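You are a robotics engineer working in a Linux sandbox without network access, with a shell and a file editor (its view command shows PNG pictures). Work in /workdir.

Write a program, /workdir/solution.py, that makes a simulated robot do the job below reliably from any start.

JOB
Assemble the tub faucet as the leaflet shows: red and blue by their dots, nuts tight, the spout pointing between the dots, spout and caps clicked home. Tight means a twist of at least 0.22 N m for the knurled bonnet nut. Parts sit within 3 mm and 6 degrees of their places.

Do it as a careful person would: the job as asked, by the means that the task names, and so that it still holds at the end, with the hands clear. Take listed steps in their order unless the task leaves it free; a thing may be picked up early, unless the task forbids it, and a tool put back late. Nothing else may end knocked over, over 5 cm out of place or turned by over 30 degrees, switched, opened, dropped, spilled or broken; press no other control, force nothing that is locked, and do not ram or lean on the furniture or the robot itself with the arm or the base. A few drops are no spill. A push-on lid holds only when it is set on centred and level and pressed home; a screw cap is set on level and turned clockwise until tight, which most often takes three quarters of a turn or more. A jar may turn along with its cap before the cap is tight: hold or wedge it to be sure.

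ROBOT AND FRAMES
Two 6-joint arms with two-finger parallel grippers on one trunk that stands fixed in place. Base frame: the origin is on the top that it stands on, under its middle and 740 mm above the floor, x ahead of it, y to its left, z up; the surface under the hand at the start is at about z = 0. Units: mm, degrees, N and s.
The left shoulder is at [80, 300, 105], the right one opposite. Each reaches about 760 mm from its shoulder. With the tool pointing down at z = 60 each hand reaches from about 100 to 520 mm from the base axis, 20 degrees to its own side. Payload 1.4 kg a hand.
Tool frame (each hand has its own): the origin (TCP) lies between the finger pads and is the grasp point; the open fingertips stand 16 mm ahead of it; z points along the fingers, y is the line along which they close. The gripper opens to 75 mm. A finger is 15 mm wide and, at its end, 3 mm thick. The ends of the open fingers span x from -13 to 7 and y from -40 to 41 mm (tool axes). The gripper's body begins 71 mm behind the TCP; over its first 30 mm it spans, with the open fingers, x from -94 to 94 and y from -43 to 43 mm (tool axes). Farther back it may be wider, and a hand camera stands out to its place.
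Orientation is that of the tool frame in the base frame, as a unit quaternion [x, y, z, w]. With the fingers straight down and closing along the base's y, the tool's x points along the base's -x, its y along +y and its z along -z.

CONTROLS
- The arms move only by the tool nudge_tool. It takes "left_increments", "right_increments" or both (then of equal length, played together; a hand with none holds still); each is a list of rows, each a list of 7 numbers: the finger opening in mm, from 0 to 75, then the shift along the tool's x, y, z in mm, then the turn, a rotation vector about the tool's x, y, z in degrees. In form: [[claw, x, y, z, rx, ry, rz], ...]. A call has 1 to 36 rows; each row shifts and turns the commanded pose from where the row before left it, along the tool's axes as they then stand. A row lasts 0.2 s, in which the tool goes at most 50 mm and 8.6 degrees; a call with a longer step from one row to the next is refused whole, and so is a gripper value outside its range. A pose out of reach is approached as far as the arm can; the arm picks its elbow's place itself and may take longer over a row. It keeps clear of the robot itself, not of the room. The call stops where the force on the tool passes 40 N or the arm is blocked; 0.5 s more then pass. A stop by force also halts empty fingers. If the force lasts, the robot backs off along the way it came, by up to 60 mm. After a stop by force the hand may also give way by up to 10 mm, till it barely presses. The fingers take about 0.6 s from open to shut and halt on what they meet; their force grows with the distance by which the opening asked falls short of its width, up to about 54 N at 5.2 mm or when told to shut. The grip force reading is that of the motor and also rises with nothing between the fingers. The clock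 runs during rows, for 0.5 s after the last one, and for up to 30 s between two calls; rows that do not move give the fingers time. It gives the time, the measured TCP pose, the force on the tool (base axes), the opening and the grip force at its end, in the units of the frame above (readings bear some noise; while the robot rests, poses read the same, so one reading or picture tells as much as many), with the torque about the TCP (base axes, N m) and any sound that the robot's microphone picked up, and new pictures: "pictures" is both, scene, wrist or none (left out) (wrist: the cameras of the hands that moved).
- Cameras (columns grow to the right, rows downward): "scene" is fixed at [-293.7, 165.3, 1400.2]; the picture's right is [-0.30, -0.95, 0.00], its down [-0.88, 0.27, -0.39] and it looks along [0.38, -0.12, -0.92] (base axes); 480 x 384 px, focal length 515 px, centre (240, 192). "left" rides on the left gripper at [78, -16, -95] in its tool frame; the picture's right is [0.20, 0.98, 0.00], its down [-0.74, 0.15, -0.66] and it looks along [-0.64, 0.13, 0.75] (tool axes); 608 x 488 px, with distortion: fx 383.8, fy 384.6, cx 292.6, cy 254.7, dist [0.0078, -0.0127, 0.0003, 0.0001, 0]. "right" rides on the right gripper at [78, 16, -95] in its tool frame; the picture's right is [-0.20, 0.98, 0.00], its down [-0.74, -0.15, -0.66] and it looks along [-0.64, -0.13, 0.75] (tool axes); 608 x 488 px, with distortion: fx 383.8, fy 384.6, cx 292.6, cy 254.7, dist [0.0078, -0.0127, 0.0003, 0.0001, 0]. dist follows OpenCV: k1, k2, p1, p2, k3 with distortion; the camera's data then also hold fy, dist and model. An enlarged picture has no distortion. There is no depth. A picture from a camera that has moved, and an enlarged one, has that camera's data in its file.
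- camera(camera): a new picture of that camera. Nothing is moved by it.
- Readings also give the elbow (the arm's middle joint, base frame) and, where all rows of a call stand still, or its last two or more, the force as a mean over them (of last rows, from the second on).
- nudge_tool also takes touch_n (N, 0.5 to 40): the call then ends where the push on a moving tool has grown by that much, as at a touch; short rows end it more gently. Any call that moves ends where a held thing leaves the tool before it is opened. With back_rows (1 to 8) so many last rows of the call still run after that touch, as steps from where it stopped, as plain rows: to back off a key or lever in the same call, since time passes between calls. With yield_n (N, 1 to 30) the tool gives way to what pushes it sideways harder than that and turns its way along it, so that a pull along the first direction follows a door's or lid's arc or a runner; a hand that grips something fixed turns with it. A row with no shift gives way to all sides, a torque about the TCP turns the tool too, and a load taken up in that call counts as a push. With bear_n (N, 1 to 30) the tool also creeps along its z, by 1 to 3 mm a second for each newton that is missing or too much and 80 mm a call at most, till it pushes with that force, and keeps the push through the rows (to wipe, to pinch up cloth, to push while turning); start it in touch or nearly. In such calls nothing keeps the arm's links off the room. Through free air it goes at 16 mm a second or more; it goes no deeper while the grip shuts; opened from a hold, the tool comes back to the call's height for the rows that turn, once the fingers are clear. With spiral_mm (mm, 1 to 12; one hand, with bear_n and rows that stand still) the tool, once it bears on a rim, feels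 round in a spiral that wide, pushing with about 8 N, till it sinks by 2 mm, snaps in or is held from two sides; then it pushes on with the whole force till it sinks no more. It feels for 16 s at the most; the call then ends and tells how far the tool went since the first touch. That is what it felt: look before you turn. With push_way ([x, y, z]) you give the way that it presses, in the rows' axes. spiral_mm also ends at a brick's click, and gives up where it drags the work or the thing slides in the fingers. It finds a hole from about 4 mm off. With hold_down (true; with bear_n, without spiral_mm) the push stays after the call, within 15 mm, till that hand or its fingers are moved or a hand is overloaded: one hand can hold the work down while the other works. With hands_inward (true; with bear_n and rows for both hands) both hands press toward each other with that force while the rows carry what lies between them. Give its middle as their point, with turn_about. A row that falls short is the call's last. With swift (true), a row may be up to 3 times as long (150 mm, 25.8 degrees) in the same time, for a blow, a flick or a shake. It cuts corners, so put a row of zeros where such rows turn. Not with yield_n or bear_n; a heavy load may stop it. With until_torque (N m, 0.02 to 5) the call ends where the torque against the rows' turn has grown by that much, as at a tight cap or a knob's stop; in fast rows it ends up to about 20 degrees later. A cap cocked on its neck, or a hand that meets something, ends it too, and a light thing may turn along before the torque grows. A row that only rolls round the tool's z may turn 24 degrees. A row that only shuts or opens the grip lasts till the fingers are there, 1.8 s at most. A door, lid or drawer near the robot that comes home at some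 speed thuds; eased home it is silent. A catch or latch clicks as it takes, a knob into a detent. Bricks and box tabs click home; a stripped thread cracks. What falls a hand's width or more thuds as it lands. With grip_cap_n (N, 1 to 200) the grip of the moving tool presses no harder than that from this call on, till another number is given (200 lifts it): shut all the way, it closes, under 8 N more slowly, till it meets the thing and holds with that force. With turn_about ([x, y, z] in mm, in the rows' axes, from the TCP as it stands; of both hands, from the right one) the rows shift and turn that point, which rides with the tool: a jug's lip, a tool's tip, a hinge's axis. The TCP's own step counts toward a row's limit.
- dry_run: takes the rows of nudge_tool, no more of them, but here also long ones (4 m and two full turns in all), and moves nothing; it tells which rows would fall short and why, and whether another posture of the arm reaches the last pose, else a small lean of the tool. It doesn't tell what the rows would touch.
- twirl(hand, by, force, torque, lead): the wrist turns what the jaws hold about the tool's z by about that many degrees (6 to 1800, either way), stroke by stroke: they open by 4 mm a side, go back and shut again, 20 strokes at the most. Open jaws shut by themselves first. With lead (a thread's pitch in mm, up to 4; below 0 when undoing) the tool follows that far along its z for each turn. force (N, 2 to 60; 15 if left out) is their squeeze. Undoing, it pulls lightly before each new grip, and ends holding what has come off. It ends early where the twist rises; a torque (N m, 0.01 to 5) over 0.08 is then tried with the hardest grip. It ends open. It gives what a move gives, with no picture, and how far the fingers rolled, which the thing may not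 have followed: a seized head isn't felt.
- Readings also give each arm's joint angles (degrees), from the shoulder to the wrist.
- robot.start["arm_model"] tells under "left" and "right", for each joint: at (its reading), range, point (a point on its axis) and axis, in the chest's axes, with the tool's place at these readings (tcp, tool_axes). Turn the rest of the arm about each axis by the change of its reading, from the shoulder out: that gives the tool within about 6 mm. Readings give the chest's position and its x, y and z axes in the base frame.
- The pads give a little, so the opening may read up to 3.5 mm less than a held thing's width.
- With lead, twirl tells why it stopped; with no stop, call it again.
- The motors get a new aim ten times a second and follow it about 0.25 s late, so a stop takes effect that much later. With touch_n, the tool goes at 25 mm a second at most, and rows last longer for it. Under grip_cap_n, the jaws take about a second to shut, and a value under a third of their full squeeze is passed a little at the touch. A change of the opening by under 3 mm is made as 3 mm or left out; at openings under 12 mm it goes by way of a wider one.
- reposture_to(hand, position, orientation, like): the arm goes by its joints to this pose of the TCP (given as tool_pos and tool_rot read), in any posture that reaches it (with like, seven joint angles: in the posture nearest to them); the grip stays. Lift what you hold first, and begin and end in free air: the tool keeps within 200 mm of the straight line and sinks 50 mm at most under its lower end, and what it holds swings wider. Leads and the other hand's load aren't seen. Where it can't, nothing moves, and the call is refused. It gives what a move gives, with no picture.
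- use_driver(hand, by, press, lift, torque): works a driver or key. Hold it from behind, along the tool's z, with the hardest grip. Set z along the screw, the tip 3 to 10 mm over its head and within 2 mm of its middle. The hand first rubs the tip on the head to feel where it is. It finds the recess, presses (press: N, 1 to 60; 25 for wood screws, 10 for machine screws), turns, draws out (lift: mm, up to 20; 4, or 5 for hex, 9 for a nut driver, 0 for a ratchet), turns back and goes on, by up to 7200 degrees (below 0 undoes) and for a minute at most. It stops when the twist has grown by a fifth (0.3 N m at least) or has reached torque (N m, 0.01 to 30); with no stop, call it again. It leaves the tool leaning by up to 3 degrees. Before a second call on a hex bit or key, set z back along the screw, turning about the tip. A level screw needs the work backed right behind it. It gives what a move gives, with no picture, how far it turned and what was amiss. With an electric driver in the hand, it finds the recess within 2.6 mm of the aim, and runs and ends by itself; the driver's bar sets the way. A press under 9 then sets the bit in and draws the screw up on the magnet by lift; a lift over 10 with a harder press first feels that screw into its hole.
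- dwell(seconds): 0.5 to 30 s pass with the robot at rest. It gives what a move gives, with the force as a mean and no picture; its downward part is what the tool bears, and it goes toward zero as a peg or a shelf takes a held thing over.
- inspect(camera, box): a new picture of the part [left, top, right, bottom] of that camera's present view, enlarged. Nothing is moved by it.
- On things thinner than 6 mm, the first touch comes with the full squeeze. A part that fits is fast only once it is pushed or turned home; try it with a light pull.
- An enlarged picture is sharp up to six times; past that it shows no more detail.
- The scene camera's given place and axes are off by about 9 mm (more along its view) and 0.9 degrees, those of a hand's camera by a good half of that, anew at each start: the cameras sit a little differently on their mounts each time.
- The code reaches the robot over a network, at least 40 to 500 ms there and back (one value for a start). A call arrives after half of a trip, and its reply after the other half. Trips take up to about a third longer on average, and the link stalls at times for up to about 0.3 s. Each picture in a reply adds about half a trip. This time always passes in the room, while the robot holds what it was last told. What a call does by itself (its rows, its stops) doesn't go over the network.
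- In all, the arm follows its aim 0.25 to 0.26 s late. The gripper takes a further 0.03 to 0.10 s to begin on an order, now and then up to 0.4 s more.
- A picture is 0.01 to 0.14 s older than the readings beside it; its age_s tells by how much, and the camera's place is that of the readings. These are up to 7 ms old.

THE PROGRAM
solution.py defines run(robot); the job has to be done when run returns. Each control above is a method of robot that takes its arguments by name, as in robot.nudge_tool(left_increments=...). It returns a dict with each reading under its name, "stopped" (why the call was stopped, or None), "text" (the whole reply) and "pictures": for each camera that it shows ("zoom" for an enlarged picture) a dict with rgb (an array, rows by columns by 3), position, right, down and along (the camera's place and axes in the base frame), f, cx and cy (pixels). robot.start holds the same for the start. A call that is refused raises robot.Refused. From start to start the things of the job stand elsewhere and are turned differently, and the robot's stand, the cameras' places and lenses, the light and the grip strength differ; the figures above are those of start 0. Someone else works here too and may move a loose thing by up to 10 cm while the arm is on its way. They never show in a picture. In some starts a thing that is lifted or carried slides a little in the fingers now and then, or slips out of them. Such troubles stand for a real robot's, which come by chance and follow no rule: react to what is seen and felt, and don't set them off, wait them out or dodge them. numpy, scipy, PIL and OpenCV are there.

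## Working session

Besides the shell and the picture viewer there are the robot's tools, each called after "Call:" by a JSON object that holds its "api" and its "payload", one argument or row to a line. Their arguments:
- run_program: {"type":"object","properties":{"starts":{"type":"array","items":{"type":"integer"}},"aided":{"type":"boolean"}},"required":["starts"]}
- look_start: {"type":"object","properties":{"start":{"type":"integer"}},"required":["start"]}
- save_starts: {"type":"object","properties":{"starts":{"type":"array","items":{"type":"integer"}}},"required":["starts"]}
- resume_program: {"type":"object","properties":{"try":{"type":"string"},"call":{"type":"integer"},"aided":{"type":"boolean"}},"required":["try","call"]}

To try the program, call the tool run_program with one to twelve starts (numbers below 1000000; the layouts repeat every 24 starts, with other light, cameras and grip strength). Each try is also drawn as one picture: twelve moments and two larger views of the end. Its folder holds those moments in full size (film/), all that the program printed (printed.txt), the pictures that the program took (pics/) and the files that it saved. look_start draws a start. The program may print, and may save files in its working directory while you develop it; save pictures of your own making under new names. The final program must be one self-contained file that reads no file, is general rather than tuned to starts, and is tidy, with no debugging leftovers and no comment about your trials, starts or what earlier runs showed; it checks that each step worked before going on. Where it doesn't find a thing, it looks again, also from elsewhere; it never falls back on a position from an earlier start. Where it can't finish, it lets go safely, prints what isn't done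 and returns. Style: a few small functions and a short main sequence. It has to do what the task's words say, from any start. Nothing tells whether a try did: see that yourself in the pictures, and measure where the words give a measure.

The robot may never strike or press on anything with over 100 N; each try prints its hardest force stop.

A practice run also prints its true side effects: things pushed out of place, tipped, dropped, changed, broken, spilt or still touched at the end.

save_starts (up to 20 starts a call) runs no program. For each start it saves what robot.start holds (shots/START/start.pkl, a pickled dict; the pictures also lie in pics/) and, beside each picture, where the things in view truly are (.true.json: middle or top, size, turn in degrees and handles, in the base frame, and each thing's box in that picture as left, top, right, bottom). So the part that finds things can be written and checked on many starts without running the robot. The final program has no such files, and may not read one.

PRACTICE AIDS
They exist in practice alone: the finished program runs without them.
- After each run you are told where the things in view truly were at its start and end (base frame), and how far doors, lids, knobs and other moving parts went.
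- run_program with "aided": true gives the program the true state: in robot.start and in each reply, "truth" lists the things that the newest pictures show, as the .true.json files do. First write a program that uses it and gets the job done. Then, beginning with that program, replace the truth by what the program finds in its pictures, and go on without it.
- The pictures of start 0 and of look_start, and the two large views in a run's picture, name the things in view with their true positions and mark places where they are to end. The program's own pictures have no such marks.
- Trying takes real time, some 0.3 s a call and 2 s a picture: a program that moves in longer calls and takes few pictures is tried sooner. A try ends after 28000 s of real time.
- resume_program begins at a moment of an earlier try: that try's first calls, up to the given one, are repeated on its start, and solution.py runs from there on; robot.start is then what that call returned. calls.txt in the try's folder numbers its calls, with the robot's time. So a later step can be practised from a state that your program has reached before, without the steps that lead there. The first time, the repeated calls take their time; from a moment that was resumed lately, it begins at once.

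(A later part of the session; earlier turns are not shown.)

```bash
cd /workdir && wc -l src/*.py dev.py solution.py
```

```text
    13 src/00_head.py
    96 src/10_kin.py
   192 src/20_arm.py
   134 src/25_shapes.py
   114 src/30_survey.py
   190 src/35_find.py
   137 src/40_room.py
   119 src/45_plan.py
    97 src/50_moves.py
    91 src/60_hands.py
   109 src/65_search.py
   121 src/67_carry.py
   210 src/70_job.py
    56 src/80_main.py
   106 dev.py
  1813 solution.py
  3598 total
```

```bash
cd /workdir && cat src/00_head.py src/10_kin.py src/20_arm.py
```

```text
"""Assembles the tub faucet in the leaflet's order."""
import contextlib
import itertools

import cv2
import numpy as np
from numpy.linalg import inv, norm
from scipy import ndimage
from scipy.optimize import linear_sum_assignment
from scipy.sparse.csgraph import dijkstra
from scipy.spatial.transform import Rotation

cv2.setNumThreads(1)
# ---------------------------------------------------------------- kinematics
# Joint angles are in degrees and count the same way on both arms. A pose is a 4 x 4 matrix.

UP = np.array([0.0, 0.0, 1.0])
BASE = {"left": np.array([60.0, 300.0, 0.0]), "right": np.array([60.0, -300.0, 0.0])}
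MIRROR = {"left": np.array([-1, 1, 1, 1, -1, -1]), "right": np.ones(6)}
LINKS = ((2, (20, 0, 105)), (1, (0, 0, 264)), (1, (-60, 0, 245)), (1, (0, 0, 74)), (0, (0, 0, 0)), (2, (44, 0, 166.3)))
LOWEST = np.array([-148.0, -88, 2, -88, -88, -118])
HIGHEST = np.array([148.0, 118, 175, 88, 88, 118])


def unit(v):
    return v / np.linalg.norm(v, axis=-1, keepdims=True)


def shift(v):
    v = np.asarray(v, float)
    pose = np.tile(np.eye(4), v.shape[:-1] + (1, 1))
    pose[..., :3, 3] = v
    return pose


def spin(axis, degrees):
    angle = np.radians(degrees)
    pose = np.tile(np.eye(4), np.shape(angle) + (1, 1))
    i, j = (axis + 1) % 3, (axis + 2) % 3
    pose[..., i, i] = pose[..., j, j] = np.cos(angle)
    pose[..., j, i] = np.sin(angle)
    pose[..., i, j] = -np.sin(angle)
    return pose


def twist(step):
    """The pose of a shift (mm) and a rotation vector (degrees)."""
    pose = shift(step[:3])
    pose[:3, :3] = Rotation.from_rotvec(step[3:], degrees=True).as_matrix()
    return pose


def step_between(a, b):
    step = inv(a) @ b
    return np.concatenate([step[..., :3, 3], Rotation.from_matrix(step[..., :3, :3]).as_rotvec(degrees=True)], -1)


def apply(pose, points):
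    return np.asarray(points, float) @ np.swapaxes(pose[..., :3, :3], -1, -2) + (
        pose[:3, 3] if pose.ndim == 2 else pose[..., None, :3, 3])


def chain(hand, q):
    """The frames at the six joints and at the TCP."""
    frames = [shift(BASE[hand]) + np.zeros(np.shape(q)[:-1] + (4, 4))]
    for k, (axis, link) in enumerate(LINKS):
        frames.append(frames[-1] @ spin(axis, q[..., k]) @ shift(link))
    return frames


def forward(hand, q):
    return chain(hand, q)[-1]


def jacobian(hand, q, point):
    """How a point on the hand shifts (mm) and the hand turns (radians) for each radian of each joint."""
    frames = chain(hand, q)
    axes = np.array([frame[:3, axis] for frame, (axis, _) in zip(frames, LINKS)])
    return np.vstack([np.cross(axes, point - np.array(frames)[:6, :3, 3]).T, axes.T])


def backward(hand, pose):
    """The joint angles that give a TCP pose; NaN beyond the arm's length."""
    wrist = (pose @ shift(-np.array(LINKS[5][1])))[..., :3, 3] - BASE[hand]
    swing = np.degrees(np.arctan2(wrist[..., 1], wrist[..., 0]))
    turned = spin(2, -swing) @ pose
    slope = np.arctan2(turned[..., 0, 2], turned[..., 2, 2]) % (2 * np.pi)
    out = np.hypot(wrist[..., 0], wrist[..., 1]) - 20 - 74 * np.sin(slope)
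    high = wrist[..., 2] - 105 - 74 * np.cos(slope)
    upper, fore = 264.0, np.hypot(60, 245)
    cosine = (out ** 2 + high ** 2 - upper ** 2 - fore ** 2) / (2 * upper * fore)
    bend = np.arccos(np.where(abs(cosine) <= 1, cosine, np.nan))
    shoulder = np.arctan2(out, high) - np.arctan2(fore * np.sin(bend), upper + fore * np.cos(bend))
    elbow = bend + np.arctan2(60, 245)
    rest = [shoulder, elbow, slope - shoulder - elbow, -np.arcsin(np.clip(turned[..., 1, 2], -1, 1)),
            np.arctan2(turned[..., 1, 0], turned[..., 1, 1])]
    return np.stack([swing] + [np.degrees(a) for a in rest], -1)


def slack(q):
    """Degrees left to the nearest joint limit; the elbow keeps further off its stretched posture."""
    room = np.minimum(q - LOWEST - [0, 0, 20, 0, 0, 0], HIGHEST - q).min(-1)
    return np.nan_to_num(room, nan=-99.0)


def picture_pose(picture):
    pose = shift(picture["position"])
    pose[:3, :3] = Rotation.from_matrix(np.array([picture[k] for k in ("right", "down", "along")]).T).as_matrix()
    return pose
# ---------------------------------------------------------------- the arms

PLAY = np.array([0.165, 0.04, 0.03, 0.065, 0.07, 0.1])  # degrees by which a link trails its motor
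FLEX = np.array([0.0, 0.05, 0.05, 0.3, 0.68, 0.45])  # degrees that a link gives for each N m
WEIGHTS = ((2, 14.4, (0, 0, -132)), (3, 9.6, (10, 0, -125)), (4, 8.5, (0, 0, -5)), (6, 8.8, (-39, 0, -76)))
FINGER = ((7, 0, 16), (7, 3, 16), (-3, 0, 16), (-3, 3, 16), (-45, 0, -30), (-45, 16, -30), (7, 0, -60), (7, 30, -55), (-45, 30, -55))
MIDDLE = {"left": np.array([340.0, 285, 100]), "right": np.array([340.0, -285, 100])}
WORKSPACE = np.array(list(itertools.product((-80.0, 80), (-120, 120), (-50, 50))))
SPOKES = unit(np.array([way for way in itertools.product((-1.0, 0, 1), repeat=3) if any(way)]))
PER_CALL = 36


class Trouble(Exception):
    """A step did not work out."""


def gravity_torque(hand, q, weights=WEIGHTS):
    frames, torque = chain(hand, q), np.zeros(np.shape(q))
    for link, weight, place in weights:
        centre = (frames[link] @ shift(place))[..., :3, 3]
        for k in range(1, link):
            axis, lever = frames[k][..., :3, LINKS[k][0]], centre - frames[k][..., :3, 3]
            torque[..., k] -= weight / 1000 * (axis[..., 0] * lever[..., 1] - axis[..., 1] * lever[..., 0])
    return torque


class Arm:
    """One arm: its readings, its last aim, and how its hand and camera truly lie."""

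    def __init__(self, robot, hand):
        self.robot, self.hand = robot, hand
        self.opening, self.held, self.other, self.barred = 75.0, None, None, []
        self.note(robot.start)
        self.aim = self.q
        self.given_mount = inv(forward(hand, self.q)) @ picture_pose(robot.start["pictures"][hand])
        self.adjust(np.zeros(17))

    def note(self, reply):
        self.reply = reply
        place = np.array(reply[self.hand + "_tool_pos"], float)
        pose = shift(place)
        pose[:3, :3] = Rotation.from_quat(reply[self.hand + "_tool_rot"]).as_matrix()
        q = (np.delete(reply[self.hand + "_joint angles"], 2) - [0, 0, 0, 0, 90, 0]) * MIRROR[self.hand]
        now = forward(self.hand, q)
        miss = np.r_[place - now[:3, 3], Rotation.from_matrix(pose[:3, :3] @ now[:3, :3].T).as_rotvec()]
        trust = np.array([15.0, 15, 15, 1300, 1300, 1300])
        slopes = np.radians(jacobian(self.hand, q, place)) * trust[:, None]
        self.q = q + np.linalg.solve(slopes.T @ slopes + 30 ** 2 * np.eye(6), slopes.T @ (miss * trust))
        self.width, self.force = reply[self.hand + "_width"], norm(reply[self.hand + "_wrist_force"])
        self.torque = reply[self.hand + "_wrist_torque"][2]
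        if self.held and self.held.kind in CLICKING and ("snap" in reply["text"] or "click" in reply["text"]):
            self.held.clicked = True

    def adjust(self, values):
        """Takes offsets of five joints, of the camera's mount and of the footing.

        The readings are set up to be right on the whole, which gives most of the footing."""
        self.offsets = np.r_[0, values[:5]]
        self.mount = shift(values[5:8]) @ self.given_mount @ twist(np.r_[0, 0, 0, values[8:11]])
        q = backward(self.hand, shift(MIDDLE[self.hand] + WORKSPACE) @ spin(1, 180))
        true = forward(self.hand, q + self.offsets + FLEX * gravity_torque(self.hand, q))[:, :3, 3]
        turn = Rotation.align_vectors(WORKSPACE, true - true.mean(0))[0].as_rotvec(degrees=True)
        self.footing = shift(MIDDLE[self.hand]) @ twist(values[11:] + np.r_[0, 0, 0, turn]) @ shift(-true.mean(0))

    def bent(self, q):
        """The readings q of this moment, with the joints' play and the links' sag."""
        return q + FLEX * gravity_torque(self.hand, q) - PLAY * np.clip((self.aim - q) / 0.3, -1, 1)

    def pose_at(self, angles):
        return self.footing @ forward(self.hand, angles + self.offsets)

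    def tcp(self):
        return self.pose_at(self.bent(self.q))

    def joints_for(self, pose):
        """The readings at which the TCP truly has this pose (or these poses)."""
        q = backward(self.hand, inv(self.footing) @ pose) - self.offsets
        return q - FLEX * gravity_torque(self.hand, q)

    def body(self):
        """Balls along the arm from its foot to its wrist, as rows of a place and a radius."""
        joints = [frame[:3, 3] for frame in chain(self.hand, self.q)[:5]]
        return np.insert(np.vstack([np.linspace(a, b, 8)[1:] for a, b in zip(joints, joints[1:])]), 3, 36.0, 1)

    def rows(self, path):
        poses = forward(self.hand, np.array([self.aim] + list(path)))
        return [[float(self.opening)] + step.tolist() for step in step_between(poses[:-1], poses[1:])]

    def count(self, start, end, speed=1.0):
        """How many rows the way between two postures takes."""
        poses = forward(self.hand, np.linspace(start, end, 9))
        steps = step_between(poses[:-1], poses[1:])
        longest = max(norm(steps[:, :3], axis=1).max() / 48, norm(steps[:, 3:], axis=1).max() / 8.3)
        return max(1, int(np.ceil(8 * longest / speed)))

    def through(self, postures, speed=1.0):
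        path, start = [], self.aim
        for end in postures:
            path += list(np.linspace(start, end, self.count(start, end, speed) + 1)[1:])
            start = end
        return path

    def reaches(self, start, pose):
        """Asks whether the arm gets from one pose to another, and a little beyond, without meeting the robot itself."""
        first, last, *beyond = self.joints_for(np.array([start, pose, *shift(np.vstack([np.eye(3), -np.eye(3)]) * 5) @ pose]))
        ends = [self.aim, np.r_[first[0], -10, 80, 75, 0, first[5]], first, last]
        path = np.vstack([np.linspace(a, b, 8)[1:] for a, b in zip(ends, ends[1:])] + [q for q in beyond if slack(q) > -15])
        rows = self.rows(np.clip(path, LOWEST + 0.1, HIGHEST - 0.1))
        return "every row is in reach" in self.robot.dry_run(**{self.hand + "_increments": rows})["text"]

    def resync(self, q=None):
        """Gives the arm an absolute aim, so that later rows start from a known one."""
        q = self.q if q is None else q
        pose = forward(self.hand, q)
        self.note(self.robot.reposture_to(hand=self.hand, position=pose[:3, 3].tolist(),
                                          orientation=Rotation.from_matrix(pose[:3, :3]).as_quat().tolist()))
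        self.aim = q

    def view(self, picture):
        """A picture of this hand's camera, with the place where the camera truly was."""
        q = backward(self.hand, picture_pose(picture) @ inv(self.given_mount))
        return View(picture, self, self.bent(q))


def play(paths, **options):
    """Plays equally long joint paths of one or both arms; returns the last reply."""
    length = len(next(iter(paths.values())))
    for first in range(0, length, PER_CALL):
        parts = {arm: np.clip(path[first:first + PER_CALL], LOWEST + 0.1, HIGHEST - 0.1) for arm, path in paths.items()}
        rows = {arm.hand + "_increments": arm.rows(part) for arm, part in parts.items()}
        reply = next(iter(paths)).robot.nudge_tool(**rows, **(options if first + PER_CALL >= length else {}))
        for arm, part in parts.items():
            arm.note(reply)
            arm.aim = part[-1]
        if reply["stopped"] or "out of reach" in reply["text"]:
            for arm in parts:
                arm.barred += [] if reply["stopped"] else [arm.aim]
                arm.resync()
            raise Trouble(f"a move fell short ({reply['stopped'] or 'out of reach'})")
    return reply


class View:
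    """A picture without distortion, and its camera."""

    def __init__(self, picture, arm, bent):
        self.arm, self.bent = arm, bent
        self.lens = np.array([[picture["f"], 0, picture["cx"] - 0.5],
                              [0, picture.get("fy", picture["f"]), picture["cy"] - 0.5], [0, 0, 1]])
        self.rgb = np.ascontiguousarray(picture["rgb"], np.uint8)
        if "dist" in picture:
            self.rgb = cv2.undistort(self.rgb, self.lens, np.array(picture["dist"], float))
        self.width, self.load = arm.width, arm.held and apply(arm.held.hold, arm.held.shape[:, :3])
        self.body = np.vstack([(0, 0, 25, 42), arm.body(), arm.other.body(), (*arm.other.tcp()[:3, 3] + 70 * UP, 80)])
        self.place()

    def place(self):
        self.tcp = self.arm.pose_at(self.bent)
        self.pose = self.tcp @ self.arm.mount
        self.eye = self.pose[:3, 3]
        self.room = hand_mask(self)

    def project(self, points):
        seen = (np.asarray(points, float) - self.eye) @ self.pose[:3, :3] @ self.lens.T
        return seen[..., :2] / np.maximum(seen[..., 2:], 1.0)

    def rays(self, pixels):
        return unit(np.insert(np.asarray(pixels, float), 2, 1.0, -1) @ inv(self.lens).T @ self.pose[:3, :3].T)

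    def on_level(self, pixels, z):
        rays = self.rays(pixels)
        return self.eye + rays * (z - self.eye[2]) / np.minimum(rays[..., 2:], -1e-3)

    def sample(self, pixels):
        return cv2.remap(self.rgb, np.asarray(pixels, np.float32), None, cv2.INTER_LINEAR).astype(np.float32)

    def shows(self, pixels):
        """True for pixels in the picture that the hand itself does not hide."""
        column, row = np.moveaxis(np.clip(pixels, 0, np.array(self.room.shape[::-1]) - 1).astype(int), -1, 0)
        return self.room[row, column]


def hand_mask(view, margin=5, loaded=True):
    """True for the pixels that are not hidden by the robot, nor by what its hand holds."""
    mask = np.pad(np.ones(np.array(view.rgb.shape[:2]) - 2, np.uint8), 1)
    finger = np.array(FINGER) + [0, view.width / 2, 0]
    parts = [finger, finger * [1, -1, 1], list(itertools.product((-94, 7), (-50, 50), (-62, -80)))]
    hulls = [apply(view.tcp, corners) for corners in parts + ([view.load] if loaded and view.load is not None else [])]
    hulls += [ball[:3] + ball[3] * SPOKES for ball in view.body if (ball[:3] - view.eye) @ view.pose[:3, 2] > ball[3] + 10]
    for points in hulls:
        cv2.fillConvexPoly(mask, cv2.convexHull(view.project(points).round().astype(np.int32)), 0)
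    return cv2.erode(mask, np.ones((2 * margin + 1,) * 2, np.uint8)) > 0
```

```bash
cd /workdir && cat src/25_shapes.py src/30_survey.py
```

```text
# ---------------------------------------------------------------- shapes, and fitting them to pictures

DECK, RIM, POST_TOP, BOARD = 46.0, 66.0, 86.0, 20.0  # heights: plate, valve body, post, spout holder
VALVE, DOTS = 115.0, -42.0  # how far the valves lie to each side of the plate's middle, and their dots behind it
POST, PIN = (0.0, 12.0), (0.0, -69.7)  # on the plate, on the spout
SEAT = (0.0, 57.5, BOARD)  # the spout's place on its holder


def mesh(grid, crease=30.0):
    """The edges of a surface made of stacked loops, without the first and the last loop.

    A row holds an edge's middle, its span, the normals on both sides, and whether it is convex and sharp."""
    after = np.roll(grid, -1, 1)
    normals = unit(np.cross(after[1:] - grid[:-1], grid[1:] - after[:-1]))
    centres = (grid[1:] + grid[:-1] + after[1:] + after[:-1]) / 4
    loops = (grid[1:-1], after[1:-1], normals[:-1], normals[1:], centres[1:])
    seams = (grid[1:-2], grid[2:-1], np.roll(normals, 1, 1)[1:-1], normals[1:-1], centres[1:-1])
    a, b, first, second, beyond = [np.concatenate(pair).reshape(-1, 3) for pair in zip(loops, seams)]
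    convex = (first * (beyond - a)).sum(1) < 1e-6
    sharp = (first * second).sum(1) < np.cos(np.radians(crease))
    return np.c_[(a + b) / 2, b - a, first, second, convex, sharp]


def lathe(profile, at=(0, 0), sides=32, crease=30.0):
    """A turned body from its (radius, height) profile."""
    profile = np.array(profile, float)
    rows = [np.linspace(a, b, int(abs(b[1] - a[1]) / 3) + 2)[1:] for a, b in zip(profile[1:-2], profile[2:-1])]
    radius, height = np.vstack([profile[:2], *rows, profile[-1]]).T[..., None]
    angle = np.linspace(0, 2 * np.pi, sides, endpoint=False)
    return mesh(np.stack([at[0] + radius * np.cos(angle), at[1] + radius * np.sin(angle), height + 0 * angle], -1), crease)


def slab(length, width, top):
    """The far edges of a board's top."""
    corners = np.array([[1, 1], [-1, 1], [-1, -1], [1, -1], [1, 1]]) * [length / 2, width / 2]
    loop = np.vstack([np.linspace(a, b, 20, endpoint=False) for a, b in zip(corners, corners[1:])])
    return mesh(np.array([np.insert(loop * size, 2, z, 1) for size, z in ((1, top - 5), (1, top), (0.5, top))]), 100.0)


def arch():
    bend, around = np.meshgrid(np.radians(np.linspace(2, 152, 40)), np.linspace(0, 2 * np.pi, 32, endpoint=False), indexing="ij")
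    boxy = (np.cos(around) ** 4 + np.sin(around) ** 4) ** -0.25
    radius = 69.2 + (9.6 - 1.55 * bend) * boxy * np.sin(around)
    across = (18.0 + 0.9 * bend) * boxy * np.cos(around)
    return mesh(np.stack([across, radius * np.cos(bend) - 68.7, radius * np.sin(bend) + 34.3], -1), 100.0)


def valve(at):
    return lathe([(9, DECK), (15.6, DECK), (15.6, RIM - 1), (14.6, RIM), (12.5, RIM), (11.5, RIM - 1), (11.5, DECK)], at, 24)


def post(at):
    return lathe([(5, DECK), (10, DECK), (10, POST_TOP - 2.5), (7.5, POST_TOP), (1, POST_TOP)], at)


def ring(radius, at, z):
    return lathe([(radius, z - 1), (radius, z), (1, z)], at, 20)


SHAPES = {
    "cartridge": lathe([(1, 0), (11, 0), (11, 25), (4, 25), (4, 79.5), (2.8, 81), (1, 81)], sides=24),
    "nut": lathe([(9, 0), (19.7, 0), (19.7, 21), (18.6, 22), (5.2, 22), (5.2, 15)]),
    "cover": lathe([(9, 0), (26, 0), (26, 2), (24.5, 6), (24.5, 36), (21.9, 39.7), (5, 41), (5, 35)], crease=28.0),
    "knob": lathe([(9, 0), (13.5, 0), (20, 6), (22.5, 15), (22.5, 22), (19, 30), (10.2, 36), (5, 36)], crease=100.0),
    "cap": lathe([(1, 0), (9, 0), (9, 11), (7, 13), (4, 13.8), (1, 14)], sides=24, crease=40.0),
    "flange": lathe([(12, 0), (27, 0), (27, 7.6), (23, 11), (10.9, 11), (10.9, 5)], crease=45.0),
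    "button": lathe([(1, 0), (8.5, 0), (8.5, 14), (6.5, 16), (4, 16.8), (1, 17)], sides=24, crease=40.0),
    "spout": np.vstack([lathe([(9, 0), (20, 0), (20, 35), (18, 37), (9, 37)]), arch(),
                        lathe([(7.5, 108), (7.5, 110), (7.5, 112), (3, 112), (3, 120), (2, 121), (1, 121)], PIN, 48)]),
    "holder": np.vstack([slab(190, 175, BOARD)] + [ring(12, (x, 7.5), BOARD) for x in (-70, 70)]),
    "plate": np.vstack([slab(360, 110, DECK), post(POST)]
                       + [part for x in (-VALVE, VALVE) for part in (valve((x, 0)), ring(7.5, (x, DOTS), DECK))]),
}
SHAPES["holder"] = np.vstack([SHAPES["holder"], SHAPES["spout"] + np.r_[SEAT, np.zeros(11)]])
TONES = np.array([[0.4, 0.5, 0.1], [2.0, -2.0, 0.0], [-0.7, -0.7, 1.4]], np.float32) / 6  # brightness and two hues


def outline(shape, pose, view):
    """The edges that a view shows of a shape: their middles, their pixels, normals there, and weights."""
    toward = apply(inv(pose), view.eye) - shape[:, :3]
    first, second = (toward * shape[:, 6:9]).sum(1) > 0, (toward * shape[:, 9:12]).sum(1) > 0
    shown = shape[((first != second) & (shape[:, 12] > 0)) | (first & second & (shape[:, 13] > 0))]
    pixels, ends = [view.project(apply(pose, shown[:, :3] + k * shown[:, 3:6])) for k in (0, 0.1)]
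    keep = view.shows(pixels) & (norm(ends - pixels, axis=1) > 0.03)
    along = (ends - pixels)[keep]
    return shown[keep, :3], pixels[keep], unit(along[:, ::-1] * [1, -1]), np.minimum(norm(along, axis=1) * 2.5, 1.0)


def edges_near(view, pixels, normals, reach):
    """How far along each normal the likeliest edge lies (pixels), and how clear it is (0 to 1)."""
    steps = np.arange(-int(reach) - 3, int(reach) + 4)
    line = pixels[:, None] + normals[:, None] * steps[:, None]
    sideways = (normals[:, ::-1] * [1, -1])[:, None]
    colours = sum(view.sample(line + side * sideways) for side in (-1, 0, 1)) / 3
    tones = np.sqrt(colours + 10) @ TONES.T
    slope = norm(tones[:, 2:] - tones[:, :-2], axis=2)
    before, here, after = slope[:, :-2], slope[:, 1:-1], slope[:, 2:]
    clear = (here >= before) * (here > after) * here ** 2 / (here ** 2 + 0.15 ** 2)
    best = np.arange(len(pixels)), (clear * here ** 0.25 * np.exp(-(steps[2:-2] / reach) ** 2)).argmax(1)
    between = (after - before)[best] / np.maximum(2 * (2 * here - before - after)[best], 1e-4)
    return steps[2:-2][best[1]] + np.clip(between, -0.5, 0.5), clear[best]


def fit(shape, pose, views, freedom, reaches=(6.0, 4.0, 2.5, 1.5, 1.0, 1.0), frame=None):
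    """Shifts and turns a shape onto the edges in the views; returns its pose and how well each view agrees.

    freedom tells by how much (mm, degrees) it may be off along and about the axes of frame; reaches are in mm."""
    frame = pose if frame is None else frame
    tie, free = inv(frame) @ pose, np.flatnonzero(freedom)
    stiff = np.diag(np.array(freedom, float)[free] ** -2.0)
    step, agreement = np.zeros(6), np.zeros((len(views), 2))
    for reach in reaches:
        pose = frame @ twist(step) @ tie
        nudged = np.array([frame @ twist(step + 0.1 * np.eye(6)[k]) @ tie for k in free])
        normal, pull = stiff.copy(), -stiff @ step[free]
        for k, view in enumerate(views):
            points, pixels, normals, weights = outline(shape, pose, view)
            if len(points) < 6:
                agreement[k] = 0
                continue
            span = max(1.5, reach * view.lens[0, 0] / norm(apply(pose, points.mean(0)) - view.eye))
            offsets, clear = edges_near(view, pixels, normals, span)
            slopes = ((view.project(apply(nudged, points)) - pixels) * normals).sum(-1) / 0.1
            agreeing = weights * clear / (1 + (1.5 * offsets / span) ** 2) ** 2
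            agreement[k] = agreeing.sum(), weights.sum()
            trust = agreeing * min(1.0, 60 / weights.sum()) / (0.5 * span) ** 2
            normal += slopes * trust @ slopes.T
            pull += slopes * trust @ offsets
        step[free] += np.linalg.solve(normal, pull)
    return frame @ twist(step) @ tie, agreement


def rating(agreement):
    return agreement[:, 0].sum() / (agreement[:, 1].sum() + 5)
# ---------------------------------------------------------------- survey and self-calibration

SURVEY = np.array([[20, -5, 80, 83, 0, 30], [48, -38, 102, 81, 7, 84], [14, -39, 113, 77, -38, 89],
                   [-4, -6, 97, 83, -47, 96], [0, 7, 70, 82, -37, 90], [-64, -37, 106, 81, -47, 103],
                   [25, -30, 105, 70, 10, -20], [46, -5, 105, 73, 67, -89], [17, -25, 96, 81, 43, -106],
                   [11, -20, 118, 80, 51, -103], [-22, -14, 95, 81, 44, -112]], float)


def keypoints(view):
    sift = cv2.SIFT_create(900, contrastThreshold=0.012, enable_precise_upscale=True)
    points, marks = sift.detectAndCompute(cv2.cvtColor(view.rgb, cv2.COLOR_RGB2GRAY), hand_mask(view, 25).astype(np.uint8))
    if len(points) < 2:
        return np.zeros((2, 3)), np.zeros((2, 128), np.float32)
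    return view.rays([p.pt for p in points]) @ view.pose[:3, :3], np.sqrt(marks / marks.sum(1, keepdims=True))


def crossings(poses, first, second, rays_a, rays_b):
    """Where matched rays come closest, by what angle (degrees) they miss, and how unsure that place is."""
    a, b = np.einsum("nij,nj->ni", poses[first, :3, :3], rays_a), np.einsum("nij,nj->ni", poses[second, :3, :3], rays_b)
    eye, line = poses[first, :3, 3], poses[second, :3, 3] - poses[first, :3, 3]
    across = np.cross(a, b)
    sine = np.maximum(norm(across, axis=1), 1e-3)
    far_a, far_b = [(np.cross(line, ray) * across).sum(1) / sine ** 2 for ray in (b, a)]
    points = eye + (a * far_a[:, None] + line + b * far_b[:, None]) / 2
    far = np.hypot(far_a, far_b) + 1e-6
    miss = np.degrees((line * across).sum(1) / sine / far)
    return points, np.where(np.minimum(far_a, far_b) > 60, miss, 20.0), np.radians(far / sine)


class Calibration:
    """Finds the arms' joint offsets, footings and camera mounts from spots seen in two pictures."""

    SPREAD = np.array([0.35, 0.6, 2.7, 1.5, 2.0, 6, 5, 7, 0.35, 0.3, 0.3, 0.7, 0.7, 0.7, 0.17, 0.17, 0.13])

    def __init__(self, arms):
        self.arms, self.views, self.marks, self.matches = arms, [], [], []
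        self.guess = np.zeros(2 * len(self.SPREAD))

    def add(self, view):
        """Matches a view with the earlier ones. A match: both views' numbers, both rays, a weight, a known height."""
        rays, marks = keypoints(view)
        for k, (old_rays, old_marks) in enumerate(self.marks):
            apart = np.sqrt(np.maximum(2 - 2 * marks @ old_marks.T, 0))
            best, two = apart.argmin(1), np.partition(apart, 1, axis=1)
            keep = np.flatnonzero((two[:, 0] < 0.72 * two[:, 1]) & (apart.argmin(0)[best] == np.arange(len(best))))
            keep = keep[np.argsort(two[keep, 0])[:50]] if len(keep) >= 6 else []
            self.matches += [(len(self.views), k, rays[n], old_rays[best[n]], min(1.0, np.sqrt(20 / len(keep))), np.nan) for n in keep]
        self.views.append(view)
        self.marks.append((rays, marks))

    def anchor(self, shape, pose, height):
        """Adds a part that stands on the table as a spot of known height."""
        rays = {}
        for k, view in enumerate(self.views):
            seen, agreement = fit(shape, pose, [view], (4, 4, 0, 0, 0, 0), (3, 2, 1, 1), view.pose)
            if rating(agreement) > 0.4:
                rays[k] = unit(apply(inv(view.pose) @ seen, (0, 0, height)))
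        self.matches += [(i, j, rays[i], rays[j], 1.0, height) for i, j in itertools.combinations(rays, 2)]

    def cameras(self, guess):
        poses = np.zeros((len(self.views), 4, 4))
        for arm, values in zip(self.arms, np.split(guess, 2) * self.SPREAD):
            arm.adjust(values)
            mine = [k for k, view in enumerate(self.views) if view.arm is arm]
            poses[mine] = arm.pose_at(np.array([self.views[k].bent for k in mine])) @ arm.mount
        return poses

    def solve(self, scales):
        """Refines the guess, taking misses of up to about these angles as good; returns the good spots."""
        *rays, weights, known = [np.array(column) for column in zip(*self.matches)]

        def misfit(guess, levels):
            points, miss, unsure = crossings(self.cameras(guess), *rays)
            return np.r_[miss, np.nan_to_num((points[:, 2] - levels) / unsure)]

        for scale in scales:
            points, miss, unsure = crossings(self.cameras(self.guess), *rays)
            good, levels = (abs(miss) < 2 * scale) & (unsure < 25), known.copy()
            for height in (0.0, BOARD, DECK) if scale < 0.2 else ():
                levels[good & np.isnan(known) & (abs(points[:, 2] - height) < 3)] = height
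            now = misfit(self.guess, levels)
            slopes = np.array([misfit(self.guess + 1e-4 * step, levels) - now for step in np.eye(len(self.guess))]) / 1e-4
            start = self.guess.copy()
            for _ in range(6):
                trust = (np.tile(weights, 2) / (2 * scale) / (1 + ((now + (self.guess - start) @ slopes) / scale) ** 2 / 4)) ** 2
                self.guess = start - np.linalg.solve(slopes * trust @ slopes.T + np.eye(len(start)), slopes * trust @ now + start)
        points, miss, unsure = crossings(self.cameras(self.guess), *rays)
        for view in self.views:
            view.place()
        return points[(abs(miss) < 2 * scale) & (unsure < 25)]

    def begin(self, views):
        for view in views:
            self.add(view)
        return self.solve((3.0, 2.0, 1.0, 0.5, 0.25, 0.15, 0.1, 0.08))


def move_both(arms, postures, **options):
    rows = max(arm.count(arm.aim, posture) for arm, posture in zip(arms, postures))
    return play({arm: list(np.linspace(arm.aim, posture, rows + 1)[1:]) + [posture] * 2
                 for arm, posture in zip(arms, postures)}, **options)


def survey(arms):
    """Raises both hands and looks over the whole table from above."""
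    move_both(arms, [arm.q + [0, -15, 0, -4, 0, 0] for arm in arms])
    for arm in arms:
        arm.resync(arm.aim)
        arm.opening = 0.0
    views = []
    for posture in SURVEY:
        reply = move_both(arms, [posture * MIRROR[arm.hand] for arm in arms], pictures="wrist")
        views += [arm.view(reply["pictures"][arm.hand]) for arm in arms]
    return views
```

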